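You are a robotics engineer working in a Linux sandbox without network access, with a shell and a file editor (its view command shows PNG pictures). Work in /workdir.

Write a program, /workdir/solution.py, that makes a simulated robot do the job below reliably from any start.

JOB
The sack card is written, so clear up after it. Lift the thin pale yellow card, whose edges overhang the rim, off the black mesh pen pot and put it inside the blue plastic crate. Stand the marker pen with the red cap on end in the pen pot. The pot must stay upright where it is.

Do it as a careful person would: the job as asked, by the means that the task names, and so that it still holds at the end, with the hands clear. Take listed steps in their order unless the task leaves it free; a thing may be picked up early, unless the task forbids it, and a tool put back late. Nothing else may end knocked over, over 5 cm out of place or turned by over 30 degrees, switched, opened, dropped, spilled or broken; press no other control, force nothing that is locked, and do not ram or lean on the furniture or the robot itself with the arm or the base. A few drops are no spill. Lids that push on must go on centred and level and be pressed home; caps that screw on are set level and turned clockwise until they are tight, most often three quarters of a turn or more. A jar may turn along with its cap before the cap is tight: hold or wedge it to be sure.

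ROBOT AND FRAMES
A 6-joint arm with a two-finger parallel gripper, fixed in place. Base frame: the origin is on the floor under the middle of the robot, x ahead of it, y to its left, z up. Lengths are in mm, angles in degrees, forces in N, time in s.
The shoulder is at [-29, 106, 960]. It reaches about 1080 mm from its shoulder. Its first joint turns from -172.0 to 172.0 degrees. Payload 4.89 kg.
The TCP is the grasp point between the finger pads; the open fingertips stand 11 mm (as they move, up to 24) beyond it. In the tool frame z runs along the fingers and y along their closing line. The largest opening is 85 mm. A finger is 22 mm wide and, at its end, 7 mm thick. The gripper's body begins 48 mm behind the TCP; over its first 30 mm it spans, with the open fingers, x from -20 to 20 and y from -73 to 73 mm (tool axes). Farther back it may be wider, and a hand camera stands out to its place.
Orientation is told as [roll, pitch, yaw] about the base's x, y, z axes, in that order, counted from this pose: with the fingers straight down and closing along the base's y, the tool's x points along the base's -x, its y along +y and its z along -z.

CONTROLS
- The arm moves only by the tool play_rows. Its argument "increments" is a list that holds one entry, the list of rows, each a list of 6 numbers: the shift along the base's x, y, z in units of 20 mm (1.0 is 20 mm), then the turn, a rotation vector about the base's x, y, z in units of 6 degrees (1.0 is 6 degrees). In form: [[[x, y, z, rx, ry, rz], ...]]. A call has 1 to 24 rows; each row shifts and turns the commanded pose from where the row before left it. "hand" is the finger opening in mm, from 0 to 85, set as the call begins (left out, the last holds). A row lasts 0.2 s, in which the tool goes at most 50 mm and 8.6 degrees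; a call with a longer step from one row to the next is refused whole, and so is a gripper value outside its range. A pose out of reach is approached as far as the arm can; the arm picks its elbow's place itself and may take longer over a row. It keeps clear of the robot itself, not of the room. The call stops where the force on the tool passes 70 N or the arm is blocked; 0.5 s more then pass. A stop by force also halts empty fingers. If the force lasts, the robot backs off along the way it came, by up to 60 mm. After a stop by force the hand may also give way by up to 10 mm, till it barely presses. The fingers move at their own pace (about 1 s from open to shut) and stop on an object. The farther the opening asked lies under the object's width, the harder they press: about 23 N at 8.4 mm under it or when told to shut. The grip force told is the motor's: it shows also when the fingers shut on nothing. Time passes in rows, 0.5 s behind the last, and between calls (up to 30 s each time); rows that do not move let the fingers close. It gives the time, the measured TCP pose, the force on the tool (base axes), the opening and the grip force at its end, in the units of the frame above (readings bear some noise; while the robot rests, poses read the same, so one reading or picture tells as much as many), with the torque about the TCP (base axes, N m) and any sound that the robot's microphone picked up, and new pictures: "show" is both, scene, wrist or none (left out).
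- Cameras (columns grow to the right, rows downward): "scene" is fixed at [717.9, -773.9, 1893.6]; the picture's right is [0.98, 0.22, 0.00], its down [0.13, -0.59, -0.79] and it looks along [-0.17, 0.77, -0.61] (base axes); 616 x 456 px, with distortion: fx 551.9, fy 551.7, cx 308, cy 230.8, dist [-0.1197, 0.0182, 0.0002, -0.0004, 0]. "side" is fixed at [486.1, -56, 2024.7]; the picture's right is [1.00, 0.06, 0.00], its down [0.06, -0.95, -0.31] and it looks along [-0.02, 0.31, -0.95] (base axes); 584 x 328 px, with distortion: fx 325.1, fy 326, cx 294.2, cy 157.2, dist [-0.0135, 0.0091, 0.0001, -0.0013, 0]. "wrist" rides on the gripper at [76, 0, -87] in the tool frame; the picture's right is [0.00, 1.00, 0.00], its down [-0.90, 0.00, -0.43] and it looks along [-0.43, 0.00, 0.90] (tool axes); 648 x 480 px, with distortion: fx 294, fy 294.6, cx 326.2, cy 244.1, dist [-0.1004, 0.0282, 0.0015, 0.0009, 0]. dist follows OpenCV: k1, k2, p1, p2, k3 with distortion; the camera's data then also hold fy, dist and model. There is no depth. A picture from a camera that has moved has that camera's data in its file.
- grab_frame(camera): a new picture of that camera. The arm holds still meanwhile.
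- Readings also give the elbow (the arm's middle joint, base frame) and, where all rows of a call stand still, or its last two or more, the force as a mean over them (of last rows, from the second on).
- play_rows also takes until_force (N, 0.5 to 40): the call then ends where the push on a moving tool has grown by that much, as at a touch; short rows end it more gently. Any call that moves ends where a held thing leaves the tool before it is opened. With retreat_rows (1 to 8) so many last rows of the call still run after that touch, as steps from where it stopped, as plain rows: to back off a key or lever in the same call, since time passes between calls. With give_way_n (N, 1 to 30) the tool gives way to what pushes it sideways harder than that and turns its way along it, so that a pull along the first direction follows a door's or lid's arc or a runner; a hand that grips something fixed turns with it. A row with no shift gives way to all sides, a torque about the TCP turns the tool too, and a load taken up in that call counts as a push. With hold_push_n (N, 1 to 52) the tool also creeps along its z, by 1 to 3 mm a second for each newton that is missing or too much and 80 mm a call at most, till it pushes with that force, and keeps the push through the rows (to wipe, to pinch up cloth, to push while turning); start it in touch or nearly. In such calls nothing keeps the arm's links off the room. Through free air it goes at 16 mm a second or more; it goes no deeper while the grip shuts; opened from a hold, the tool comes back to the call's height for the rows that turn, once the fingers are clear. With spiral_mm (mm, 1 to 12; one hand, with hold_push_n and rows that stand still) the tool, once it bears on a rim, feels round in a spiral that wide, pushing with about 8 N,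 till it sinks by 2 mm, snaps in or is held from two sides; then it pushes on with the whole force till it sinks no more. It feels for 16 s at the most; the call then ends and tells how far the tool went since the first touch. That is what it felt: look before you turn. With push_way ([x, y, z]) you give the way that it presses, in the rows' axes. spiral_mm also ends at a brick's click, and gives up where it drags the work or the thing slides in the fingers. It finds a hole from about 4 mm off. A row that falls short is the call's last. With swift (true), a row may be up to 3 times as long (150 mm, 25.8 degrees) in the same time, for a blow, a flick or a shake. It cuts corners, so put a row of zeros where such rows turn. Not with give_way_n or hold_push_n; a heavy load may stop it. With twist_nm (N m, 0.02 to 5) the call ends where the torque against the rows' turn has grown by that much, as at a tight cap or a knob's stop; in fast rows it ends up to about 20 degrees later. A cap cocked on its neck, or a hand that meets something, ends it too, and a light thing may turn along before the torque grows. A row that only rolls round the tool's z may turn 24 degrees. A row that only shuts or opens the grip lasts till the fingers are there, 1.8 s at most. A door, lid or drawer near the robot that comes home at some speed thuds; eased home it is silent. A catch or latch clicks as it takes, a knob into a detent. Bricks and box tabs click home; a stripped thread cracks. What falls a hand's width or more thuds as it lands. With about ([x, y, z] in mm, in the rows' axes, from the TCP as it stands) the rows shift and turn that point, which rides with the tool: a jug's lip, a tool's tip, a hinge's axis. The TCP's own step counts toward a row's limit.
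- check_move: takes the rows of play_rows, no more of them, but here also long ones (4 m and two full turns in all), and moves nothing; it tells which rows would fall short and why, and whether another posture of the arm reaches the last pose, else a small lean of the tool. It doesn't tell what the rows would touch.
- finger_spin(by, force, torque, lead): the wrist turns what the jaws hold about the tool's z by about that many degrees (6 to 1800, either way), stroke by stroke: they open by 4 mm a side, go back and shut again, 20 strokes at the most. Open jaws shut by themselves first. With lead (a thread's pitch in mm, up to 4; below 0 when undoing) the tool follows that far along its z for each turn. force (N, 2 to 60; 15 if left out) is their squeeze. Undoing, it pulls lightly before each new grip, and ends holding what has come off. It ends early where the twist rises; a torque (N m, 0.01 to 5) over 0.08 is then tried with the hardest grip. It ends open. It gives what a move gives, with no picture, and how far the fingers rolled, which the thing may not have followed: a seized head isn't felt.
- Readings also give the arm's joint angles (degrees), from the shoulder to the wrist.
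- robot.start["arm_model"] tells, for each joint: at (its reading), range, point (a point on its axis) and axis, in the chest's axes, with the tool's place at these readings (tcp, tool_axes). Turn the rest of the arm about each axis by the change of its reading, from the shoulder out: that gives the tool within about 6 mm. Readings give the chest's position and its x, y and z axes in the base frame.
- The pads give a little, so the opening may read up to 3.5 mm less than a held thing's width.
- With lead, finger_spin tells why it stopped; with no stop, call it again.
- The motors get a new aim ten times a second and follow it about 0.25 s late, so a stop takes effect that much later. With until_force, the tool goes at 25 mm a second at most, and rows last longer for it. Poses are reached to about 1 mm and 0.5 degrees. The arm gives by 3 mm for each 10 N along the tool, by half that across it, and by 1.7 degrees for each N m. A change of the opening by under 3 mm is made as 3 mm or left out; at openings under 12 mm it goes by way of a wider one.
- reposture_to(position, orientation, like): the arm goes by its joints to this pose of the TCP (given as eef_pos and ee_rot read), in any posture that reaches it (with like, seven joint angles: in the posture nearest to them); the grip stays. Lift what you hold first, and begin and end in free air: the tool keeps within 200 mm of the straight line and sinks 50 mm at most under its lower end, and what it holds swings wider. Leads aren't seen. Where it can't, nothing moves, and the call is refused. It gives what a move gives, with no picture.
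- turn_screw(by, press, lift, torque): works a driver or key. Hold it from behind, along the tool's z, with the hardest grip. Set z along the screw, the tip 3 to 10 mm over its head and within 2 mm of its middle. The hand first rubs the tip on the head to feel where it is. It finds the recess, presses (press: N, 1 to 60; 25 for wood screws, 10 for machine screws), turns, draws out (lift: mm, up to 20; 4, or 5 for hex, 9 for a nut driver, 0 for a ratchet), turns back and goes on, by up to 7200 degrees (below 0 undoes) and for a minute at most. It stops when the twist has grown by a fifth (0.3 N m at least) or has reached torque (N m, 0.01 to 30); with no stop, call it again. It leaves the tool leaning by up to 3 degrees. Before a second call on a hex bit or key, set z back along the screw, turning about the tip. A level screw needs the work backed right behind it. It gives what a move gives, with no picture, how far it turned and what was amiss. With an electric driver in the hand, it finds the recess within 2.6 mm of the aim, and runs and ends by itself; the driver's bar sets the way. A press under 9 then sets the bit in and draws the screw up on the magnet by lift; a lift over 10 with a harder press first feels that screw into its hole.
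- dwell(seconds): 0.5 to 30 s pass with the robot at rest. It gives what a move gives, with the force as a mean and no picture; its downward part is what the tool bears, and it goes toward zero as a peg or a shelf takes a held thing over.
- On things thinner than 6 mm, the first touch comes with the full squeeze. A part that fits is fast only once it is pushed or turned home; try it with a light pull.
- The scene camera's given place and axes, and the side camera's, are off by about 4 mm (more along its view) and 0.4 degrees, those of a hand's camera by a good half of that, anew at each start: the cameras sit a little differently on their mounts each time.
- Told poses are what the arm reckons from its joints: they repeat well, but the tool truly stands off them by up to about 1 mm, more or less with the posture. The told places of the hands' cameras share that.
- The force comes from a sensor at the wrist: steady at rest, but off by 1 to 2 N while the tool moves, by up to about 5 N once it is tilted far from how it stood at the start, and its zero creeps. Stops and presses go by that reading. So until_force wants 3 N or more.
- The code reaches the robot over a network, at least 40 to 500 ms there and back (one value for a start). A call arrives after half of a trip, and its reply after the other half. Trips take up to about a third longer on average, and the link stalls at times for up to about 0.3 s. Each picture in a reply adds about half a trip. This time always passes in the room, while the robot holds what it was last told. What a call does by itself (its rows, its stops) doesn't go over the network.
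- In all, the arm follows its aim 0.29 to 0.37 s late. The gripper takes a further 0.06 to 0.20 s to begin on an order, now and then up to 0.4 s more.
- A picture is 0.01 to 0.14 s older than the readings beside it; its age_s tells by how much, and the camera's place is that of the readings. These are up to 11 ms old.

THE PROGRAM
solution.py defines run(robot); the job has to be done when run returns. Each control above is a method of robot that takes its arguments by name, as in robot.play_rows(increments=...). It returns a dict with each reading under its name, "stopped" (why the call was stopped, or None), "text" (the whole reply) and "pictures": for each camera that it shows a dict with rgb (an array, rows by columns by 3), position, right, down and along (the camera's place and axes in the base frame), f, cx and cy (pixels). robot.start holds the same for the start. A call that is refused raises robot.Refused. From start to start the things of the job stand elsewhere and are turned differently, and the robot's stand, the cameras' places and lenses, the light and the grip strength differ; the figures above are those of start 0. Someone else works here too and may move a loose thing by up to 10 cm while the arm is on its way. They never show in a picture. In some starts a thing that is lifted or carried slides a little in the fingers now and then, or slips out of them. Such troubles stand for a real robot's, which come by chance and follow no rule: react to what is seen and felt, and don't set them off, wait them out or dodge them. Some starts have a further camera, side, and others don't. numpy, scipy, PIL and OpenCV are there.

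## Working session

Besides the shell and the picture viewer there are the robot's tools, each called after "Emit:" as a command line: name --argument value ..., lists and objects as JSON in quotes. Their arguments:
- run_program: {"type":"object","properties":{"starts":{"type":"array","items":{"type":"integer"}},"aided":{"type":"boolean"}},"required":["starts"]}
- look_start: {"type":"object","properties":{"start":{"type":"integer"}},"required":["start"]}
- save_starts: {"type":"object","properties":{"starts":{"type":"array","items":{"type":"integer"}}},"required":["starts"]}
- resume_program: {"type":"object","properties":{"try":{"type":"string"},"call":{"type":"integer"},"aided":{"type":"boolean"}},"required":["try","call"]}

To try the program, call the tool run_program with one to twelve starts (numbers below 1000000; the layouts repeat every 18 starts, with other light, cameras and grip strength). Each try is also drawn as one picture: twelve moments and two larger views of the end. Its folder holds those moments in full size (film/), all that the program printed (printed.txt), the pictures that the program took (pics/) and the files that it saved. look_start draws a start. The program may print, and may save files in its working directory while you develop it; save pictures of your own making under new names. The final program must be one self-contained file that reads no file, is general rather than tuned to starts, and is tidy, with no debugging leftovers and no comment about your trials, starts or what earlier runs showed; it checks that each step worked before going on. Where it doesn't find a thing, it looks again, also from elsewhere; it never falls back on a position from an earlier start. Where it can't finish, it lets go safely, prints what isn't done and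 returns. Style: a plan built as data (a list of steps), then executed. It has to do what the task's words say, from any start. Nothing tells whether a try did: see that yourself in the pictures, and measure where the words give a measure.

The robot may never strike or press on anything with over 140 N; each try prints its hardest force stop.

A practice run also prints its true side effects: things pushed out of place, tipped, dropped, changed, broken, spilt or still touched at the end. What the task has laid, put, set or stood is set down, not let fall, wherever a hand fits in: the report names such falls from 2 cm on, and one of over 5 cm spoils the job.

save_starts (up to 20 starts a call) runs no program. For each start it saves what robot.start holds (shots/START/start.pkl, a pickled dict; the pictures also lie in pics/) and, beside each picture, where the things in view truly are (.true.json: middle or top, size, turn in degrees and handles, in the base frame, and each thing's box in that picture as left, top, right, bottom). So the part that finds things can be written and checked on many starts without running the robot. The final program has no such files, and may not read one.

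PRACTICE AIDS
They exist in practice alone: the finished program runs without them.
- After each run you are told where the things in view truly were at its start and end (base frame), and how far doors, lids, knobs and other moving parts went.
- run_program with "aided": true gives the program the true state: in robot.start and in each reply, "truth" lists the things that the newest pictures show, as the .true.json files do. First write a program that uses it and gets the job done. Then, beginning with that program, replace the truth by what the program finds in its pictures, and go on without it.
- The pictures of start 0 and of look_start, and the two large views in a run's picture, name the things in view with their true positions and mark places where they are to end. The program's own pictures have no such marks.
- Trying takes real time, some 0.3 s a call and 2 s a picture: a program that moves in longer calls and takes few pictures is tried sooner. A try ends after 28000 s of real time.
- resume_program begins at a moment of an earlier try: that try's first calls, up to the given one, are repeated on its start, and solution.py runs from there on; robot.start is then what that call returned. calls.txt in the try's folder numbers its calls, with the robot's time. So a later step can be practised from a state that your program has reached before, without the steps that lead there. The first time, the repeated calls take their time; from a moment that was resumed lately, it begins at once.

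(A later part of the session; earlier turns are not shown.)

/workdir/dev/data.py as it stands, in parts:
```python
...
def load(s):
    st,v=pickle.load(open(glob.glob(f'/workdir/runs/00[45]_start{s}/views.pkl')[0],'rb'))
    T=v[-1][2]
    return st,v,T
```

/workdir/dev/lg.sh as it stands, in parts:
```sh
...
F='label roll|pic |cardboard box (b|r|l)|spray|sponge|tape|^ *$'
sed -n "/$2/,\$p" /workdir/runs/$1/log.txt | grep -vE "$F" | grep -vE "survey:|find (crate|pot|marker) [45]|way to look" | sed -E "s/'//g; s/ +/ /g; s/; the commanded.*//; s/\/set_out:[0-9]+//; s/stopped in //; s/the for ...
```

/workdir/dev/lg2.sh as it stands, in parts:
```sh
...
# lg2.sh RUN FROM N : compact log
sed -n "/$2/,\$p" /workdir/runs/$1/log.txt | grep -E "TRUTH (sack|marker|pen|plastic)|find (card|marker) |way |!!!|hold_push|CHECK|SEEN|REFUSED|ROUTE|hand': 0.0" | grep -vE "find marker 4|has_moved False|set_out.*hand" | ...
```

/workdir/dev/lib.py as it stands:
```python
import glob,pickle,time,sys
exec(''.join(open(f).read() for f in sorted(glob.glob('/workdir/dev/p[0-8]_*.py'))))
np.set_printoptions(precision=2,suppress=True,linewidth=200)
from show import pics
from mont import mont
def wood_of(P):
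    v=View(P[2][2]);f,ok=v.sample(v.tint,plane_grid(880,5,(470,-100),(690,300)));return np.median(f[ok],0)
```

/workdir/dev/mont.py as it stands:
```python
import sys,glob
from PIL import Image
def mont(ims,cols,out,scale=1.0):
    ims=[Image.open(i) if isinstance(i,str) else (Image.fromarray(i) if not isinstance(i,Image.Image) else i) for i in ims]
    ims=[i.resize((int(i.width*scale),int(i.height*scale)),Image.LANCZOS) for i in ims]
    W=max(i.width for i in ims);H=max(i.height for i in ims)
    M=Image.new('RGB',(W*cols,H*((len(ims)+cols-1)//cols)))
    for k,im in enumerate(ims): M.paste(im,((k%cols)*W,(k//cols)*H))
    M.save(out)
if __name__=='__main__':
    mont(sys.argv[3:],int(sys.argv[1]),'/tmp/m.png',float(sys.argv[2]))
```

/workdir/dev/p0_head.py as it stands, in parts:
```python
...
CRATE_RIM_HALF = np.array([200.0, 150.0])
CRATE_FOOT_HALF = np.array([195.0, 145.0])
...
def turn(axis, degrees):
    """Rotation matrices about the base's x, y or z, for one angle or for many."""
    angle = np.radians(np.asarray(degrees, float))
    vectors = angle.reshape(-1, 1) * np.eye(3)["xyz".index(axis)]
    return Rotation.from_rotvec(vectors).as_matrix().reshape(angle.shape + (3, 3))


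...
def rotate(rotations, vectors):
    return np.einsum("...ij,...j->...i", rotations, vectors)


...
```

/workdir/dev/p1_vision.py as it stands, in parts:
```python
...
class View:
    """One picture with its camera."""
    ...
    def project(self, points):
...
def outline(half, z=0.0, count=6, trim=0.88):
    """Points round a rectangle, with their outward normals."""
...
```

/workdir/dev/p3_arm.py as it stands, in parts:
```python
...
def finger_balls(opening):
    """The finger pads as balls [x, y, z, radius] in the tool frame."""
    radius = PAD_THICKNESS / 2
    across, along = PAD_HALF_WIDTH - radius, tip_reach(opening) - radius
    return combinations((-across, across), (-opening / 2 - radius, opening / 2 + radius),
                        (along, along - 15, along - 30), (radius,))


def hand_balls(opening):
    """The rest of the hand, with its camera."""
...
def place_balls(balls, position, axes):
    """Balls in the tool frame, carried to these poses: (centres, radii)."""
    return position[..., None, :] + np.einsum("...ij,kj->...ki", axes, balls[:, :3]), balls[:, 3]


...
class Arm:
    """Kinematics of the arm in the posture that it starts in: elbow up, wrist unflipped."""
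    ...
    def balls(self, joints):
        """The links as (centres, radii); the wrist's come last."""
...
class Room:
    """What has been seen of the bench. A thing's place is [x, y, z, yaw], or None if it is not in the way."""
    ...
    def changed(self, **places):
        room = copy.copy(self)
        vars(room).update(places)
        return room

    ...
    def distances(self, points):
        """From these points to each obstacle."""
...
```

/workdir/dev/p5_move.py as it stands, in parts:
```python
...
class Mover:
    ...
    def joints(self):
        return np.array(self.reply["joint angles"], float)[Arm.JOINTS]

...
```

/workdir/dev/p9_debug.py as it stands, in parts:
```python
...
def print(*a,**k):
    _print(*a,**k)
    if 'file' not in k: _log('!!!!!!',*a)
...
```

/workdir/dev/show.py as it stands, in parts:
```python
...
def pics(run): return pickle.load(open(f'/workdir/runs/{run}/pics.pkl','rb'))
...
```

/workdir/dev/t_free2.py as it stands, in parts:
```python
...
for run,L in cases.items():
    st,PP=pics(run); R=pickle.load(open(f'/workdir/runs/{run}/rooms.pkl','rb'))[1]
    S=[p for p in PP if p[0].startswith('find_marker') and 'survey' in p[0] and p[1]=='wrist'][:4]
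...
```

Emit:
run_program --starts '[84,85,86,87,88,89,90,91,92,93,94,95]'

```text
start 84: the program ran to its end; ended at 190 s after 94 calls; force stops 0; side effects: none; picture: runs/024_start84/film.png
truly, at the start (base frame, mm): sack card middle [534.0, 244.0, 978.0], turned 169.0 degrees; plastic crate middle [648.0, 696.0, 965.0], turned -158.0 degrees; marker pen middle [644.0, 27.0, 889.0], turned 174.0 degrees; pen pot middle [534.0, 244.0, 929.0], turned 169.0 degrees
truly, at the end (base frame, mm): sack card middle [660.0, 737.0, 892.0], turned 171.0 degrees; plastic crate middle [648.0, 696.0, 965.0], turned -158.0 degrees; marker pen middle [535.0, 242.0, 951.0], turned 119.0 degrees; pen pot middle [534.0, 244.0, 929.0], turned 169.0 degrees; cardboard box front flap middle [742.0, 150.0, 1087.0], turned to 6.0 degrees (shut -90.0, open 60.0); cardboard box left flap middle [828.0, 267.0, 1083.0], turned to 7.0 degrees (shut -90.0, open 60.0)
truly, parts that move: cardboard box front flap turns from -90 (shut) to 60 (open) degrees: 6 at the start, 6 to 6 on the way, 6 at the end; cardboard box left flap turns from -90 (shut) to 60 (open) degrees: 7 at the start, 7 to 7 on the way, 7 at the end; cardboard box right flap turns from -90 (shut) to 60 (open) degrees: 5 at the start, 5 to 5 on the way, 5 at the end; cardboard box back flap turns from -90 (shut) to 60 (open) degrees: 4 at the start, 4 to 4 on the way, 4 at the end; spray bottle trigger turns from 0 (shut) to 20 (open) degrees: -0 at the start, -0 to -0 on the way, -0 at the end
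Done: put the card inside the crate
Done: stand the marker in the pot

start 85: the program ran to its end; ended at 166 s after 93 calls; force stops 0; side effects: none; picture: runs/024_start85/film.png
truly, at the start (base frame, mm): sack card middle [618.0, 133.0, 978.0], turned 91.0 degrees; plastic crate middle [610.0, 652.0, 965.0], turned 117.0 degrees; marker pen middle [507.0, 275.0, 889.0], turned -6.0 degrees; pen pot middle [618.0, 133.0, 929.0], turned 91.0 degrees; label roll middle [498.0, -60.0, 932.0], turned 0.0 degrees; label roll middle [548.0, -170.0, 932.0], turned 0.0 degrees; cardboard box front flap middle [692.0, 150.0, 1087.0], turned to 6.0 degrees (shut -90.0, open 60.0)
truly, at the end (base frame, mm): sack card middle [639.0, 610.0, 892.0], turned 82.0 degrees; plastic crate middle [610.0, 652.0, 965.0], turned 117.0 degrees; marker pen middle [634.0, 130.0, 950.0], turned -5.0 degrees; pen pot middle [618.0, 133.0, 929.0], turned 91.0 degrees; cardboard box front flap middle [692.0, 150.0, 1087.0], turned to 6.0 degrees (shut -90.0, open 60.0); cardboard box left flap middle [778.0, 267.0, 1083.0], turned to 7.0 degrees (shut -90.0, open 60.0); cardboard box right flap middle [778.0, 34.0, 1083.0], turned to 5.0 degrees (shut -90.0, open 60.0); cardboard box back flap middle [863.0, 150.0, 1088.0], turned to 4.0 degrees (shut -90.0, open 60.0); label roll middle [498.0, -60.0, 932.0], turned 0.0 degrees; cardboard box middle [778.0, 150.0, 961.0], turned -90.0 degrees; label roll middle [548.0, -170.0, 932.0], turned 0.0 degrees
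truly, parts that move: cardboard box front flap turns from -90 (shut) to 60 (open) degrees: 6 at the start, 6 to 6 on the way, 6 at the end; cardboard box left flap turns from -90 (shut) to 60 (open) degrees: 7 at the start, 7 to 7 on the way, 7 at the end; cardboard box right flap turns from -90 (shut) to 60 (open) degrees: 5 at the start, 5 to 5 on the way, 5 at the end; cardboard box back flap turns from -90 (shut) to 60 (open) degrees: 4 at the start, 4 to 4 on the way, 4 at the end; spray bottle trigger turns from 0 (shut) to 20 (open) degrees: -0 at the start, -0 to -0 on the way, -0 at the end; left supplies bench drawer slides from 0 (shut) to 385 (open) mm: 0 at the start, 0 to 0 on the way, 0 at the end
Done: put the card inside the crate
Done: stand the marker in the pot

start 86: the program ran to its end; ended at 257 s after 120 calls; force stops 0; side effects: none; picture: runs/024_start86/film.png
truly, at the start (base frame, mm): sack card middle [549.0, 372.0, 978.0], turned 178.0 degrees; plastic crate middle [774.0, 669.0, 965.0], turned -6.0 degrees; marker pen middle [612.0, 179.0, 889.0], turned -54.0 degrees; pen pot middle [549.0, 372.0, 929.0], turned 178.0 degrees; cardboard box front flap middle [792.0, 100.0, 1087.0], turned to 6.0 degrees (shut -90.0, open 60.0); label roll middle [598.0, -72.0, 932.0], turned 0.0 degrees
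truly, at the end (base frame, mm): sack card middle [778.0, 675.0, 892.0], turned 121.0 degrees; plastic crate middle [774.0, 669.0, 965.0], turned -6.0 degrees; marker pen middle [549.0, 370.0, 951.0], turned -2.0 degrees; pen pot middle [549.0, 372.0, 929.0], turned 178.0 degrees
truly, parts that move: cardboard box front flap turns from -90 (shut) to 60 (open) degrees: 6 at the start, 6 to 6 on the way, 6 at the end; cardboard box left flap turns from -90 (shut) to 60 (open) degrees: 7 at the start, 7 to 7 on the way, 7 at the end; left supplies bench drawer slides from 0 (shut) to 385 (open) mm: 0 at the start, 0 to 0 on the way, 0 at the end; cardboard box right flap turns from -90 (shut) to 60 (open) degrees: 5 at the start, 5 to 5 on the way, 5 at the end; cardboard box back flap turns from -90 (shut) to 60 (open) degrees: 4 at the start, 4 to 4 on the way, 4 at the end; right supplies bench drawer slides from 0 (shut) to 385 (open) mm: 0 at the start, 0 to 0 on the way, 0 at the end
grip the marker and lift it: the marker is not between the fingers
Done: put the card inside the crate
Done: stand the marker in the pot

start 87: the program ran to its end; ended at 216 s after 95 calls; force stops 0; side effects: none; picture: runs/024_start87/film.png
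truly, at the start (base frame, mm): sack card middle [484.0, 142.0, 978.0], turned 66.0 degrees; plastic crate middle [567.0, 551.0, 965.0], turned -121.0 degrees; marker pen middle [596.0, 62.0, 889.0], turned -116.0 degrees; pen pot middle [484.0, 142.0, 929.0], turned 66.0 degrees
truly, at the end (base frame, mm): sack card middle [571.0, 498.0, 892.0], turned 55.0 degrees; plastic crate middle [567.0, 551.0, 965.0], turned -121.0 degrees; marker pen middle [484.0, 141.0, 951.0], turned -23.0 degrees; pen pot middle [484.0, 142.0, 929.0], turned 66.0 degrees; cardboard box front flap middle [692.0, 150.0, 1087.0], turned to 6.0 degrees (shut -90.0, open 60.0); cardboard box left flap middle [778.0, 267.0, 1083.0], turned to 7.0 degrees (shut -90.0, open 60.0); cardboard box right flap middle [778.0, 34.0, 1083.0], turned to 5.0 degrees (shut -90.0, open 60.0); label roll middle [498.0, -187.0, 932.0], turned 0.0 degrees
truly, parts that move: cardboard box front flap turns from -90 (shut) to 60 (open) degrees: 6 at the start, 6 to 6 on the way, 6 at the end; cardboard box left flap turns from -90 (shut) to 60 (open) degrees: 7 at the start, 7 to 7 on the way, 7 at the end; cardboard box right flap turns from -90 (shut) to 60 (open) degrees: 5 at the start, 5 to 5 on the way, 5 at the end; cardboard box back flap turns from -90 (shut) to 60 (open) degrees: 4 at the start, 4 to 4 on the way, 4 at the end; spray bottle trigger turns from 0 (shut) to 20 (open) degrees: -0 at the start, -0 to -0 on the way, -0 at the end
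Done: put the card inside the crate
Done: stand the marker in the pot

start 88: the program ran to its end; ended at 427 s after 283 calls; force stops 0; side effects: none; picture: runs/024_start88/film.png
truly, at the start (base frame, mm): sack card middle [525.0, 303.0, 978.0], turned 21.0 degrees; plastic crate middle [654.0, 594.0, 965.0], turned 86.0 degrees; marker pen middle [567.0, 144.0, 889.0], turned 82.0 degrees; pen pot middle [525.0, 303.0, 929.0], turned 21.0 degrees; cardboard box front flap middle [692.0, 150.0, 1087.0], turned to 6.0 degrees (shut -90.0, open 60.0); label roll middle [545.0, -100.0, 932.0], turned 0.0 degrees; cardboard box right flap middle [778.0, 34.0, 1083.0], turned to 5.0 degrees (shut -90.0, open 60.0); label roll middle [595.0, -210.0, 932.0], turned 0.0 degrees
truly, at the end (base frame, mm): sack card middle [616.0, 613.0, 892.0], turned -41.0 degrees; plastic crate middle [654.0, 594.0, 965.0], turned 86.0 degrees; marker pen middle [594.0, 298.0, 889.0], turned 72.0 degrees; pen pot middle [525.0, 303.0, 929.0], turned 21.0 degrees; cardboard box front flap middle [692.0, 150.0, 1087.0], turned to 6.0 degrees (shut -90.0, open 60.0); cardboard box left flap middle [778.0, 267.0, 1083.0], turned to 7.0 degrees (shut -90.0, open 60.0); cardboard box middle [778.0, 150.0, 961.0], turned -90.0 degrees; cardboard box back flap middle [863.0, 150.0, 1088.0], turned to 4.0 degrees (shut -90.0, open 60.0); cardboard box right flap middle [778.0, 34.0, 1083.0], turned to 5.0 degrees (shut -90.0, open 60.0); left supplies bench drawer middle [565.0, 429.0, 759.0], slid to 0.0 (shut 0.0, open 385.0); wrapped tape roll middle [910.0, 450.0, 928.0], turned 0.0 degrees; label roll middle [545.0, -100.0, 932.0], turned 0.0 degrees
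truly, parts that move: cardboard box front flap turns from -90 (shut) to 60 (open) degrees: 6 at the start, 6 to 6 on the way, 6 at the end; cardboard box right flap turns from -90 (shut) to 60 (open) degrees: 5 at the start, 5 to 5 on the way, 5 at the end; cardboard box left flap turns from -90 (shut) to 60 (open) degrees: 7 at the start, 7 to 7 on the way, 7 at the end; cardboard box back flap turns from -90 (shut) to 60 (open) degrees: 4 at the start, 4 to 4 on the way, 4 at the end; left supplies bench drawer slides from 0 (shut) to 385 (open) mm: 0 at the start, 0 to 0 on the way, 0 at the end; spray bottle trigger turns from 0 (shut) to 20 (open) degrees: -0 at the start, -0 to -0 on the way, -0 at the end
pinch the card and lift it: stopped in row 8: the held thing left the tool; the commanded pose is now the measured one
lay the card down: stopped in row 4: the held thing left the tool; the commanded pose is now the measured one
grip the marker and lift it: the marker is not between the fingers
grip the marker and lift it: stopped in row 7: the held thing left the tool; the commanded pose is now the measured one
stand the marker on the pot's floor: stopped in row 6: the held thing left the tool; the commanded pose is now the measured one
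grip the marker and lift it: something is in the way
make sure that the cap can be reached: there is no room to get at the marker
make sure that the cap can be reached: there is no room to get at the marker
make sure that the cap can be reached: there is no room to get at the marker
make sure that the cap can be reached: there is no room to get at the marker
Done: put the card inside the crate
NOT done: stand the marker in the pot

start 89: the program ran to its end; ended at 221 s after 120 calls; force stops 0; side effects: none; picture: runs/024_start89/film.png
truly, at the start (base frame, mm): sack card middle [626.0, -64.0, 978.0], turned 26.0 degrees; plastic crate middle [589.0, 521.0, 965.0], turned 80.0 degrees; marker pen middle [476.0, -71.0, 889.0], turned 24.0 degrees; pen pot middle [626.0, -64.0, 929.0], turned 26.0 degrees
truly, at the end (base frame, mm): sack card middle [595.0, 502.0, 892.0], turned 101.0 degrees; plastic crate middle [589.0, 521.0, 965.0], turned 80.0 degrees; marker pen middle [624.0, -63.0, 951.0], turned 31.0 degrees; pen pot middle [626.0, -64.0, 929.0], turned 26.0 degrees; cardboard box front flap middle [742.0, 50.0, 1087.0], turned to 6.0 degrees (shut -90.0, open 60.0); cardboard box right flap middle [828.0, -66.0, 1083.0], turned to 5.0 degrees (shut -90.0, open 60.0); cardboard box left flap middle [828.0, 167.0, 1083.0], turned to 7.0 degrees (shut -90.0, open 60.0); label roll middle [548.0, -239.0, 932.0], turned 0.0 degrees; cardboard box middle [828.0, 50.0, 961.0], turned -90.0 degrees; cardboard box back flap middle [913.0, 50.0, 1088.0], turned to 4.0 degrees (shut -90.0, open 60.0)
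truly, parts that move: cardboard box front flap turns from -90 (shut) to 60 (open) degrees: 6 at the start, 6 to 6 on the way, 6 at the end; cardboard box left flap turns from -90 (shut) to 60 (open) degrees: 7 at the start, 7 to 7 on the way, 7 at the end; cardboard box right flap turns from -90 (shut) to 60 (open) degrees: 5 at the start, 5 to 5 on the way, 5 at the end; cardboard box back flap turns from -90 (shut) to 60 (open) degrees: 4 at the start, 4 to 4 on the way, 4 at the end; spray bottle trigger turns from 0 (shut) to 20 (open) degrees: -0 at the start, -0 to -0 on the way, -0 at the end
grip the marker and lift it: something is in the way
Done: put the card inside the crate
Done: stand the marker in the pot

start 90: the program ran to its end; ended at 205 s after 93 calls; force stops 0; side effects: none; picture: runs/024_start90/film.png
truly, at the start (base frame, mm): sack card middle [538.0, 237.0, 978.0], turned 67.0 degrees; plastic crate middle [649.0, 490.0, 965.0], turned -180.0 degrees; marker pen middle [507.0, -21.0, 889.0], turned 121.0 degrees; pen pot middle [538.0, 237.0, 929.0], turned 67.0 degrees
truly, at the end (base frame, mm): sack card middle [720.0, 428.0, 892.0], turned 8.0 degrees; plastic crate middle [649.0, 490.0, 965.0], turned -180.0 degrees; marker pen middle [538.0, 236.0, 951.0], turned 111.0 degrees; pen pot middle [538.0, 237.0, 929.0], turned 67.0 degrees; cardboard box front flap middle [742.0, 100.0, 1087.0], turned to 6.0 degrees (shut -90.0, open 60.0); cardboard box left flap middle [828.0, 217.0, 1083.0], turned to 7.0 degrees (shut -90.0, open 60.0)
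truly, parts that move: cardboard box front flap turns from -90 (shut) to 60 (open) degrees: 6 at the start, 6 to 6 on the way, 6 at the end; cardboard box left flap turns from -90 (shut) to 60 (open) degrees: 7 at the start, 7 to 7 on the way, 7 at the end; cardboard box right flap turns from -90 (shut) to 60 (open) degrees: 5 at the start, 5 to 5 on the way, 5 at the end; cardboard box back flap turns from -90 (shut) to 60 (open) degrees: 4 at the start, 4 to 4 on the way, 4 at the end; left supplies bench drawer slides from 0 (shut) to 385 (open) mm: 0 at the start, 0 to 0 on the way, 0 at the end; right supplies bench drawer slides from 0 (shut) to 385 (open) mm: 0 at the start, 0 to 0 on the way, 0 at the end
Done: put the card inside the crate
Done: stand the marker in the pot

start 91: the program ran to its end; ended at 185 s after 103 calls; force stops 0; side effects: none; picture: runs/024_start91/film.png
truly, at the start (base frame, mm): sack card middle [584.0, -16.0, 978.0], turned -100.0 degrees; plastic crate middle [654.0, 544.0, 965.0], turned 3.0 degrees; marker pen middle [493.0, 160.0, 889.0], turned -92.0 degrees; pen pot middle [584.0, -16.0, 929.0], turned -100.0 degrees; cardboard box front flap middle [742.0, 50.0, 1087.0], turned to 6.0 degrees (shut -90.0, open 60.0)
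truly, at the end (base frame, mm): sack card middle [646.0, 490.0, 892.0], turned -56.0 degrees; plastic crate middle [654.0, 544.0, 965.0], turned 3.0 degrees; marker pen middle [578.0, -6.0, 948.0], turned 107.0 degrees; pen pot middle [585.0, -17.0, 929.0], turned -100.0 degrees; cardboard box front flap middle [742.0, 50.0, 1087.0], turned to 6.0 degrees (shut -90.0, open 60.0); cardboard box left flap middle [828.0, 167.0, 1083.0], turned to 7.0 degrees (shut -90.0, open 60.0); cardboard box right flap middle [828.0, -66.0, 1083.0], turned to 5.0 degrees (shut -90.0, open 60.0); label roll middle [629.0, -200.0, 932.0], turned 0.0 degrees; cardboard box middle [828.0, 50.0, 961.0], turned -90.0 degrees; cardboard box back flap middle [913.0, 50.0, 1088.0], turned to 4.0 degrees (shut -90.0, open 60.0)
truly, parts that move: cardboard box front flap turns from -90 (shut) to 60 (open) degrees: 6 at the start, 6 to 6 on the way, 6 at the end; cardboard box left flap turns from -90 (shut) to 60 (open) degrees: 7 at the start, 7 to 7 on the way, 7 at the end; cardboard box right flap turns from -90 (shut) to 60 (open) degrees: 5 at the start, 5 to 5 on the way, 5 at the end; cardboard box back flap turns from -90 (shut) to 60 (open) degrees: 4 at the start, 4 to 4 on the way, 4 at the end; spray bottle trigger turns from 0 (shut) to 20 (open) degrees: -0 at the start, -0 to -0 on the way, -0 at the end; left supplies bench drawer slides from 0 (shut) to 385 (open) mm: 0 at the start, 0 to 0 on the way, 0 at the end; right supplies bench drawer slides from 0 (shut) to 385 (open) mm: 0 at the start, 0 to 0 on the way, 0 at the end
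lay the card down: stopped in row 6: the held thing left the tool; the commanded pose is now the measured one
stand the marker on the pot's floor: stopped in row 5: the held thing left the tool; the commanded pose is now the measured one
Done: put the card inside the crate
Done: stand the marker in the pot

start 92: the program ran to its end; ended at 224 s after 120 calls; force stops 0; side effects: none; picture: runs/024_start92/film.png
truly, at the start (base frame, mm): sack card middle [498.0, 329.0, 978.0], turned -172.0 degrees; plastic crate middle [692.0, 702.0, 965.0], turned -180.0 degrees; marker pen middle [609.0, 191.0, 889.0], turned 22.0 degrees; pen pot middle [498.0, 329.0, 929.0], turned -172.0 degrees; cardboard box front flap middle [742.0, 150.0, 1087.0], turned to 6.0 degrees (shut -90.0, open 60.0)
truly, at the end (base frame, mm): sack card middle [684.0, 732.0, 892.0], turned 164.0 degrees; plastic crate middle [692.0, 702.0, 965.0], turned -180.0 degrees; marker pen middle [497.0, 326.0, 951.0], turned 12.0 degrees; pen pot middle [498.0, 329.0, 929.0], turned -172.0 degrees; cardboard box front flap middle [742.0, 150.0, 1087.0], turned to 6.0 degrees (shut -90.0, open 60.0)
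truly, parts that move: cardboard box front flap turns from -90 (shut) to 60 (open) degrees: 6 at the start, 6 to 6 on the way, 6 at the end; cardboard box left flap turns from -90 (shut) to 60 (open) degrees: 7 at the start, 7 to 7 on the way, 7 at the end; cardboard box right flap turns from -90 (shut) to 60 (open) degrees: 5 at the start, 5 to 5 on the way, 5 at the end; left supplies bench drawer slides from 0 (shut) to 385 (open) mm: 0 at the start, 0 to 0 on the way, 0 at the end; cardboard box back flap turns from -90 (shut) to 60 (open) degrees: 4 at the start, 4 to 4 on the way, 4 at the end
grip the marker and lift it: the marker is not between the fingers
Done: put the card inside the crate
Done: stand the marker in the pot

start 93: the program ran to its end; ended at 253 s after 132 calls; force stops 0; side effects: none; picture: runs/024_start93/film.png
truly, at the start (base frame, mm): sack card middle [600.0, 234.0, 978.0], turned -87.0 degrees; plastic crate middle [609.0, 653.0, 965.0], turned -162.0 degrees; marker pen middle [688.0, 5.0, 889.0], turned 81.0 degrees; pen pot middle [600.0, 234.0, 929.0], turned -87.0 degrees
truly, at the end (base frame, mm): sack card middle [627.0, 680.0, 892.0], turned -31.0 degrees; plastic crate middle [609.0, 653.0, 965.0], turned -162.0 degrees; marker pen middle [597.0, 231.0, 951.0], turned 49.0 degrees; pen pot middle [600.0, 234.0, 929.0], turned -87.0 degrees; cardboard box front flap middle [742.0, 100.0, 1087.0], turned to 6.0 degrees (shut -90.0, open 60.0); cardboard box left flap middle [828.0, 217.0, 1083.0], turned to 7.0 degrees (shut -90.0, open 60.0)
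truly, parts that move: cardboard box front flap turns from -90 (shut) to 60 (open) degrees: 6 at the start, 6 to 6 on the way, 6 at the end; cardboard box left flap turns from -90 (shut) to 60 (open) degrees: 7 at the start, 7 to 7 on the way, 7 at the end; cardboard box right flap turns from -90 (shut) to 60 (open) degrees: 5 at the start, 5 to 5 on the way, 5 at the end; cardboard box back flap turns from -90 (shut) to 60 (open) degrees: 4 at the start, 4 to 4 on the way, 4 at the end; left supplies bench drawer slides from 0 (shut) to 385 (open) mm: 0 at the start, 0 to 0 on the way, 0 at the end; spray bottle trigger turns from 0 (shut) to 20 (open) degrees: -0 at the start, -0 to -0 on the way, -0 at the end; right supplies bench drawer slides from 0 (shut) to 385 (open) mm: 0 at the start, 0 to 0 on the way, 0 at the end
grip the marker and lift it: the marker is not between the fingers
Done: put the card inside the crate
Done: stand the marker in the pot

start 94: the program ran to its end; ended at 207 s after 97 calls; force stops 0; side effects: none; picture: runs/024_start94/film.png
truly, at the start (base frame, mm): sack card middle [538.0, 285.0, 978.0], turned 154.0 degrees; plastic crate middle [701.0, 636.0, 965.0], turned 156.0 degrees; marker pen middle [549.0, 133.0, 889.0], turned -160.0 degrees; pen pot middle [538.0, 285.0, 929.0], turned 154.0 degrees
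truly, at the end (base frame, mm): sack card middle [719.0, 633.0, 892.0], turned 161.0 degrees; plastic crate middle [701.0, 636.0, 965.0], turned 156.0 degrees; marker pen middle [537.0, 283.0, 951.0], turned 124.0 degrees; pen pot middle [538.0, 285.0, 929.0], turned 154.0 degrees; cardboard box front flap middle [792.0, 150.0, 1087.0], turned to 6.0 degrees (shut -90.0, open 60.0)
truly, parts that move: cardboard box front flap turns from -90 (shut) to 60 (open) degrees: 6 at the start, 6 to 6 on the way, 6 at the end; cardboard box left flap turns from -90 (shut) to 60 (open) degrees: 7 at the start, 7 to 7 on the way, 7 at the end; cardboard box right flap turns from -90 (shut) to 60 (open) degrees: 5 at the start, 5 to 5 on the way, 5 at the end; cardboard box back flap turns from -90 (shut) to 60 (open) degrees: 4 at the start, 4 to 4 on the way, 4 at the end; left supplies bench drawer slides from 0 (shut) to 385 (open) mm: 0 at the start, 0 to 0 on the way, 0 at the end; right supplies bench drawer slides from 0 (shut) to 385 (open) mm: 0 at the start, 0 to 0 on the way, 0 at the end
Done: put the card inside the crate
Done: stand the marker in the pot

start 95: the program ran to its end; ended at 200 s after 94 calls; force stops 0; side effects: none; picture: runs/024_start95/film.png
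truly, at the start (base frame, mm): sack card middle [626.0, 191.0, 978.0], turned -119.0 degrees; plastic crate middle [529.0, 566.0, 965.0], turned 71.0 degrees; marker pen middle [511.0, 218.0, 889.0], turned -86.0 degrees; pen pot middle [626.0, 191.0, 929.0], turned -119.0 degrees
truly, at the end (base frame, mm): sack card middle [552.0, 529.0, 892.0], turned -102.0 degrees; plastic crate middle [529.0, 566.0, 965.0], turned 71.0 degrees; marker pen middle [626.0, 190.0, 951.0], turned -27.0 degrees; pen pot middle [626.0, 191.0, 929.0], turned -119.0 degrees; cardboard box front flap middle [692.0, 150.0, 1087.0], turned to 6.0 degrees (shut -90.0, open 60.0); cardboard box left flap middle [778.0, 267.0, 1083.0], turned to 7.0 degrees (shut -90.0, open 60.0); cardboard box right flap middle [778.0, 34.0, 1083.0], turned to 5.0 degrees (shut -90.0, open 60.0); cardboard box back flap middle [863.0, 150.0, 1088.0], turned to 4.0 degrees (shut -90.0, open 60.0); cardboard box middle [778.0, 150.0, 961.0], turned -90.0 degrees; label roll middle [573.0, -100.0, 932.0], turned 0.0 degrees
truly, parts that move: cardboard box front flap turns from -90 (shut) to 60 (open) degrees: 6 at the start, 6 to 6 on the way, 6 at the end; cardboard box left flap turns from -90 (shut) to 60 (open) degrees: 7 at the start, 7 to 7 on the way, 7 at the end; cardboard box right flap turns from -90 (shut) to 60 (open) degrees: 5 at the start, 5 to 5 on the way, 5 at the end; cardboard box back flap turns from -90 (shut) to 60 (open) degrees: 4 at the start, 4 to 4 on the way, 4 at the end; spray bottle trigger turns from 0 (shut) to 20 (open) degrees: -0 at the start, -0 to -0 on the way, -0 at the end; left supplies bench drawer slides from 0 (shut) to 385 (open) mm: 0 at the start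, 0 to 0 on the way, 0 at the end; right supplies bench drawer slides from 0 (shut) to 385 (open) mm: 0 at the start, 0 to 0 on the way, 0 at the end
Done: put the card inside the crate
Done: stand the marker in the pot
```

```bash
cd /workdir/dev; for s in 86 89 92 93 88; do echo == $s; sed -n "/find_marker/,\$p" ../runs/024_start$s/log.txt | grep -E "find marker|way g|stays|!!!|take_marker" | grep -v Done| sed -E "s/'//g; s/ +/ /g; s/; the commanded.*//; s/\/set_out:[0-9]+//; s/stopped in //; s/ [0-9.]+s$//; s/the force on the tool changed.*/touch/" | grep -vE "pic |hand: 34" | cut -c1-130 | head -$([ $s = 88 ] && echo 70 || echo 13); done
```

```text
== 86
 find marker 4 [637.6 144.6 890.2 126.1] score 0.91 mid [611.4 180.5 890.2]
 find marker 1 [639.1 144.2 890.2 125.9] score 1.00 mid [613. 180.2 890.2]
 way grip the marker #0 of 5 cost 5.2 az 125 dip 80
 CHECK stays True score 1.00 off 0.0
 165.7 take_marker:1407 8 {until_force: 7.0} [644.7 136.7 923.1] w 34.4 F [1.1, 0.0, 0.8] g 0.0 
 169.0 take_marker:1407 12 {until_force: 4.0} [644.8 136.7 909.3] w 34.4 F [1.3, -0.2, 0.7] g 0.1 
 CHECK stays False score 0.15 off 5.3
!!!!!! grip the marker and lift it: the marker is not between the fingers
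 find marker 4 [595.2 214.6 890.2 126.4] score 0.92 mid [568.8 250.4 890.2]
 find marker 1 [596.4 214.6 890.2 126. ] score 0.98 mid [570.3 250.6 890.2]
 way grip the marker #0 of 4 cost 4.0 az 125 dip 69
 CHECK stays True score 0.96 off 0.8
 212.4 take_marker:1407 8 {until_force: 7.0} [604.3 204. 923.7] w 34.1 F [1.5, 0.1, 2.3] g 0.1 
== 89
 find marker 4 [516.4 -51.4 889.6 203.5] score 0.89 mid [475.6 -69.1 889.6]
 find marker 1 [515.9 -52. 889.6 203.4] score 1.00 mid [475. -69.7 889.6]
 way grip the marker #0 of 2 cost 8.5 az -156 dip 90
 CHECK stays True score 0.94 off 1.3
 145.6 take_marker:1407 8 {until_force: 7.0} [521.2 -49.9 920.7] w 34.5 F [0.0, -0.2, 1.0] g 0.1 
 147.2 take_marker:1407 12 {until_force: 4.0} [521.2 -50. 920.3] w 34.5 F [-0.3, 0.1, 0.6] g 0.0 row 5: touch
!!!!!! grip the marker and lift it: something is in the way
 find marker 4 [550.1 -11.6 889.6 207.6] score 0.93 mid [510.7 -32.2 889.6]
 find marker 1 [549.7 -12.1 889.6 207.3] score 0.99 mid [510.2 -32.5 889.6]
 way grip the marker #0 of 2 cost 15.4 az -69 dip 76
 CHECK stays True score 1.00 off 0.8
 183.1 take_marker:1407 8 {until_force: 7.0} [553.4 -4.5 925.9] w 33.9 F [-0.2, 0.2, 1.7] g 0.0 
 186.4 take_marker:1407 13 {until_force: 4.0} [553.5 -4.3 910.4] w 33.9 F [0.0, 0.7, 1.3] g 0.1 
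== 92
 find marker 4 [646.4 206.2 890.7 201.7] score 0.96 mid [605. 189.8 890.7]
 find marker 1 [649.4 206.4 890.7 200.9] score 0.94 mid [607.8 190.6 890.7]
 way grip the marker #0 of 2 cost 8.2 az -159 dip 90
 CHECK stays True score 0.98 off 1.9
 146.8 take_marker:1407 8 {until_force: 7.0} [654.4 208.5 922.5] w 34.5 F [0.0, -0.2, -0.3] g 0.1 
 149.9 take_marker:1407 12 {until_force: 4.0} [654.9 208.9 907.9] w 34.5 F [0.1, 0.2, 0.5] g 0.0 
 CHECK stays False score 0.11 off 9.6
!!!!!! grip the marker and lift it: the marker is not between the fingers
 find marker 4 [581.8 193.9 890.7 203.8] score 0.97 mid [541.1 176. 890.7]
 find marker 1 [584.1 194.2 890.7 203.4] score 0.98 mid [543.2 176.6 890.7]
 way grip the marker #0 of 2 cost 4.5 az -156 dip 80
 CHECK stays True score 0.99 off 2.0
 185.4 take_marker:1407 8 {until_force: 7.0} [592.5 197.4 924.1] w 34.5 F [-0.2, 0.5, 0.3] g 0.1 
== 93
 find marker 4 [693.6 49.6 890.5 259.9] score 0.81 mid [685.7 5.8 890.5]
 find marker 1 [694.5 49.2 890.5 260.3] score 0.89 mid [687. 5.4 890.5]
 way get at the marker #0 of 9 cost 5.2 az -9 dip 69
 find marker 1 [624.9 61.9 890.5 255.9] score 1.00 mid [614.1 18.8 890.5]
 way grip the marker #0 of 3 cost 3.9 az -104 dip 69
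 CHECK stays True score 0.90 off 1.6
 167.9 take_marker:1407 8 {until_force: 7.0} [628.6 74.6 923.6] w 34.5 F [0.1, 0.6, -0.4] g 0.0 
 171.2 take_marker:1407 12 {until_force: 4.0} [627.6 74.7 910.6] w 34.5 F [-0.4, 0.8, -0.4] g 0.1 
 CHECK stays False score 0.00 off 0.0
!!!!!! grip the marker and lift it: the marker is not between the fingers
 find marker 4 [560.8 19.4 890.5 259.9] score 0.96 mid [552.9 -24.4 890.5]
 find marker 1 [561.9 18.8 890.5 259.5] score 1.00 mid [553.7 -24.9 890.5]
 way grip the marker #0 of 2 cost 3.9 az -100 dip 69
== 88
 find marker 4 [570.7 187.2 889.8 261.3] score 0.92 mid [563.9 143.2 889.8]
 find marker 1 [572.9 188.8 889.8 261. ] score 1.00 mid [566. 144.8 889.8]
 way grip the marker #0 of 2 cost 6.8 az -99 dip 80
 CHECK stays True score 0.99 off 1.6
 196.6 take_marker:1407 8 {until_force: 7.0} [574.8 197.8 922.4] w 33.7 F [0.0, -0.9, 1.6] g 0.1 
 199.6 take_marker:1407 12 {until_force: 4.0} [574.5 198.4 908.5] w 33.7 F [0.5, -0.4, 1.9] g 0.0 
 CHECK stays False score 0.00 off 0.0
!!!!!! grip the marker and lift it: the marker is not between the fingers
 find marker 4 [486.9 222.3 889.8 263.3] score 0.94 mid [481.7 178.1 889.8]
 find marker 1 [488.8 224.7 889.8 263.3] score 1.00 mid [483.6 180.5 889.8]
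 way grip the marker #0 of 1 cost 13.7 az -6 dip 76
 CHECK stays True score 1.00 off 0.0
 234.2 take_marker:1407 8 {until_force: 7.0} [484.5 231.6 924.6] w 34.3 F [-0.3, -0.3, 1.4] g 0.1 
 237.3 take_marker:1407 12 {until_force: 4.0} [484.1 231.7 911.6] w 34.3 F [-0.5, -1.0, 1.0] g 0.0 
 CHECK stays True score 0.88 off 1.9
 239.7 take_marker:1411 5 {hand: 0.0} [484.2 231.7 911.7] w 17.6 F [-0.3, -0.7, 1.1] g 24.0 
 241.5 take_marker:1417 9 {} [ 483.6 231.5 1010.5] w 0.0 F [-0.4, -0.5, 0.3] g 18.4 row 7: the held thing left the tool
!!!!!! grip the marker and lift it: row 7: the held thing left the tool
 find marker 4 [504.8 218.4 889.8 262.2] score 0.93 mid [498.7 174.3 889.8]
 find marker 1 [506.8 220.8 889.8 262.2] score 1.00 mid [500.7 176.7 889.8]
 way grip the marker #0 of 1 cost 15.2 az -7 dip 76
 CHECK stays True score 1.00 off 1.7
 274.3 take_marker:1407 8 {until_force: 7.0} [502.2 227.6 925.2] w 33.7 F [-0.6, -0.6, 0.9] g 0.1 
 277.3 take_marker:1407 12 {until_force: 4.0} [501.8 226.9 912.1] w 33.7 F [-0.4, -0.5, 1.2] g 0.0 
 CHECK stays True score 0.88 off 2.5
 279.5 take_marker:1411 5 {hand: 0.0} [502. 226.7 911.3] w 17.6 F [-0.6, -0.4, 1.1] g 23.8 
 282.0 take_marker:1417 9 {} [ 502. 227.8 1021.6] w 17.6 F [-0.6, -0.5, 0.2] g 24.1 
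!!!!!! stand the marker on the pots floor: row 6: the held thing left the tool
 find marker 4 [581.9 270.9 889.8 252.9] score 0.91 mid [568.8 228.3 889.8]
 find marker 1 [584.9 273.6 889.8 252.8] score 1.00 mid [571.8 231.1 889.8]
 way get at the marker #0 of 4 cost 10.0 az 72 dip 70
 find marker 1 [607.4 341. 889.8 251.8] score 1.00 mid [593.5 298.7 889.8]
 way grip the marker #0 of 1 cost 12.4 az 161 dip 81
 CHECK stays True score 1.00 off 0.0
 333.3 take_marker:1407 8 {until_force: 7.0} [612.5 346. 965.9] w 33.7 F [0.2, -1.3, 1.9] g 0.0 row 5: touch
!!!!!! grip the marker and lift it: something is in the way
 find marker 4 [604.2 339.1 889.8 251.7] score 0.89 mid [590.2 296.8 889.8]
 find marker 1 [607.2 341.1 889.8 251.5] score 1.00 mid [593.1 298.9 889.8]
!!!!!! make sure that the cap can be reached: there is no room to get at the marker
 find marker 4 [604.2 338.8 889.8 251.9] score 0.90 mid [590.4 296.4 889.8]
 find marker 1 [607.4 341. 889.8 251.4] score 0.99 mid [593.2 298.8 889.8]
!!!!!! make sure that the cap can be reached: there is no room to get at the marker
 find marker 4 [604.2 339. 889.8 251.9] score 0.90 mid [590.3 296.7 889.8]
 find marker 1 [607.2 341.5 889.8 251.5] score 0.99 mid [593.1 299.3 889.8]
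!!!!!! make sure that the cap can be reached: there is no room to get at the marker
 find marker 4 [604.2 338.9 889.8 251.8] score 0.90 mid [590.3 296.6 889.8]
 find marker 1 [607.7 341.5 889.8 251.5] score 0.98 mid [593.6 299.3 889.8]
!!!!!! make sure that the cap can be reached: there is no room to get at the marker
!!!!!! NOT done: stand the marker in the pot
```

```bash
cd /workdir/dev; grep -nE "pic .*(take_marker|free_marker)|333.3|find crate|find pot" ../runs/024_start88/log.txt | sed -n '1,200p' | tail -32 | cut -c1-150 | head -24; cat show.py; cat ../runs/024_start88/calls.txt | grep -n "33[0-9]\." | head
```

```text
138:      pic 44 wrist free_marker:1394/measure:1253
142:      pic 45 wrist take_marker:1405/view:1213
146:      pic 46 wrist take_marker:1409/view:1213
162:      find crate 4 [649.2 599.1 880.8  86.6] score 0.51 0.6s
165:      find crate 5 [649.4 598.6 880.8  86.7] score 0.52 0.8s
166:      find pot 4 [522.5 301.8 880.8   0. ] score 0.43 0.1s
169:      pic 54 wrist free_marker:1394/measure:1253
173:      pic 55 wrist take_marker:1405/view:1213
177:      pic 56 wrist take_marker:1409/view:1213
193:      find crate 4 [648.9 599.3 880.8  86.7] score 0.52 0.7s
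196:      find crate 5 [649.2 598.9 880.8  86.7] score 0.53 0.9s
197:      find pot 4 [522.7 302.1 880.8   0. ] score 0.42 0.1s
200:      pic 64 wrist free_marker:1394/measure:1253
209:      pic 65 wrist free_marker:1394/measure:1253
213:      pic 66 wrist take_marker:1405/view:1213
215: 333.3 take_marker:1407 8 {'until_force': 7.0} [612.5 346.  965.9] w 33.7 F [0.2, -1.3, 1.9] g 0.0 stopped in row 5: the force on the tool changed
228:      find crate 4 [649.4 599.7 880.8  86.7] score 0.51 0.7s
231:      find crate 5 [650.  599.3 880.8  86.8] score 0.52 1.0s
232:      find pot 4 [522.7 302.1 880.8   0. ] score 0.42 0.1s
235:      pic 74 wrist free_marker:1394/measure:1253
248:      find crate 4 [648.5 599.2 880.8  86.3] score 0.52 0.7s
251:      find crate 5 [648.7 599.3 880.8  86.3] score 0.54 0.8s
252:      find pot 4 [522.7 302.1 880.8   0. ] score 0.43 0.1s
255:      pic 82 wrist free_marker:1394/measure:1253
import sys,pickle,glob
from mont import mont
def pics(run): return pickle.load(open(f'/workdir/runs/{run}/pics.pkl','rb'))
if __name__=='__main__':
    out=[]
    for a in sys.argv[3:]:
        run,idx=a.split(':');st,P=pics(run)
        out+=[P[int(i)][2]['rgb'] for i in idx.split(',')]
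    mont(out,int(sys.argv[1]),'/tmp/m.png',float(sys.argv[2]))
200:200 330.0 s play_rows
201:201 330.1 s grab_frame
202:202 333.3 s play_rows
203:203 335.1 s play_rows
204:204 335.3 s check_move
205:205 339.7 s play_rows
206:206 339.8 s grab_frame
207:207 339.9 s check_move
```

```bash
cd /workdir/dev; python3 show.py 2 1 024_start88:64,65,66,74; cat > t_k.py <<'EOF'
from lib import *
run='024_start88'; st,P=pics(run); RR=pickle.load(open(f'/workdir/runs/{run}/rooms.pkl','rb'))
R=RR[4]; room=Room(R['bench'],R['front'],R['heights']).changed(**{n:R[n] for n in('pot','crate','marker')})
print(len(RR),room.crate,room.pot)
axes=P[66][5]; pos=np.array([612.5,346,962.]); print(axes, P[66][4])
arm=Arm(st); j=arm.joints(pos,axes)
for crate in (room.crate,np.array([654,594,880,86.])):
  room.crate=crate
  for name,(c,r) in (('hand',place_balls(hand_balls(34),pos,axes)),('pads',place_balls(finger_balls(34),pos,axes)),('arm',arm.balls(j))):
    print(name,{k:(round(float((d-r).min())),int((d-r).argmin())) for k,d in room.distances(c).items() if (d-r).min()<60})
print(place_balls(hand_balls(34),pos,axes)[0])
EOF
python3 t_k.py
```

```text
10 [649.44 598.56 880.82  86.73] [522.47 301.84 880.82   0.  ]
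[[-0.32 -0.94 -0.14]
 [-0.95  0.31  0.05]
 [ 0.    0.14 -0.99]] [ 612.1  345.7 1019.5]
hand {'clutter': (38, 6), 'crate': (17, 8), 'pot': (30, 0)}
pads {'bench': (55, 0), 'crate': (37, 3), 'pot': (35, 9)}
arm {'clutter': (40, 17), 'crate': (52, 18)}
hand {'clutter': (38, 6), 'crate': (13, 8), 'pot': (30, 0)}
pads {'bench': (55, 0), 'crate': (34, 3), 'pot': (35, 9)}
arm {'clutter': (40, 17), 'crate': (49, 18)}
[[ 589.95  353.54  986.3 ]
 [ 580.31  356.77 1009.33]
 [ 574.79  358.62 1032.39]
 [ 599.17  350.46 1032.73]
 [ 640.64  336.59  978.6 ]
 [ 656.05  331.43  997.82]
 [ 667.52  327.59 1018.3 ]
 [ 644.22  335.39 1025.88]
 [ 625.48  341.66 1057.02]
 [ 630.08  340.12 1090.67]
 [ 611.96  291.35 1078.79]
 [ 599.6   263.85 1058.01]]
```

View /tmp/m.png

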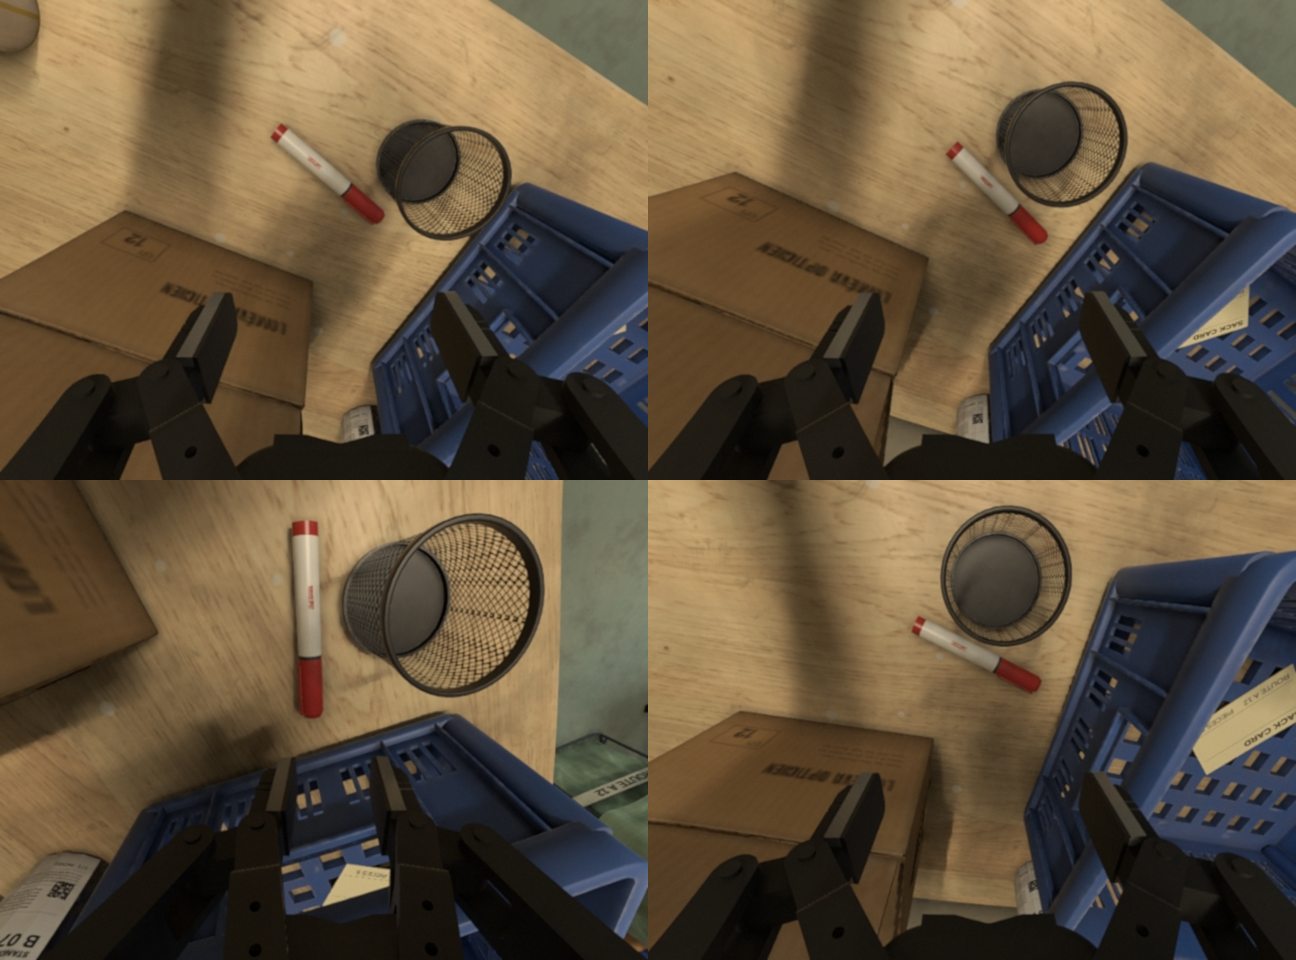

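```bash
cd /workdir/dev; cat > t_k2.py <<'EOF'
from lib import *
from PIL import Image
run='024_start88'; st,P=pics(run); ims=[]
for i in (66,65):
    v=View(P[i][2]); im=np.ascontiguousarray(P[i][2]['rgb']).astype(np.uint8); im=np.clip(im*1.6,0,255).astype(np.uint8)
    for crate,col in ((np.array([654,594,880,86.]),(0,255,0)),(np.array([649.4,598.6,880.8,86.7]),(255,0,0))):
        for half,z in ((CRATE_RIM_HALF,170),(CRATE_FOOT_HALF,0)):
            pts=crate[:3]+rotate(turn('z',crate[3]),outline(half,z,count=60,trim=1)[0])
            for u in v.project(pts): cv2.circle(im,tuple(int(x) for x in u),1,col,-1)
    ims.append(im)
Image.fromarray(np.hstack(ims)).save('/tmp/m.png')
EOF
python3 t_k2.py; ls ../runs/024_start88/film | head -20; cat ../shots/0/*side*.true.json 2>/dev/null | python3 -c "import json,sys; [print(t) for t in (lambda j: j if isinstance(j,list) else j.get('things',j))(json.load(sys.stdin)) if 'crate' in str(t)]" | cut -c1-400
```

```text
00_0s.png
01_24s.png
02_69s.png
03_97s.png
04_135s.png
05_166s.png
06_188s.png
07_229s.png
08_274s.png
09_330s.png
10_372s.png
11_427s.pngTraceback (most recent call last):
  File "<string>", line 1, in <module>
    import json,sys; [print(t) for t in (lambda j: j if isinstance(j,list) else j.get('things',j))(json.load(sys.stdin)) if 'crate' in str(t)]
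                                                                                                   ~~~~~~~~~^^^^^^^^^^^
    return loads(fp.read(),
        cls=cls, object_hook=object_hook,
        parse_float=parse_float, parse_int=parse_int,
        parse_constant=parse_constant, object_pairs_hook=object_pairs_hook, **kw)
    return _default_decoder.decode(s)
           ~~~~~~~~~~~~~~~~~~~~~~~^^^
    obj, end = self.raw_decode(s, idx=_w(s, 0).end())
               ~~~~~~~~~~~~~~~^^^^^^^^^^^^^^^^^^^^^^^
    raise JSONDecodeError("Expecting value", s, err.value) from None
json.decoder.JSONDecodeError: Expecting value: line 1 column 1 (char 0)
```

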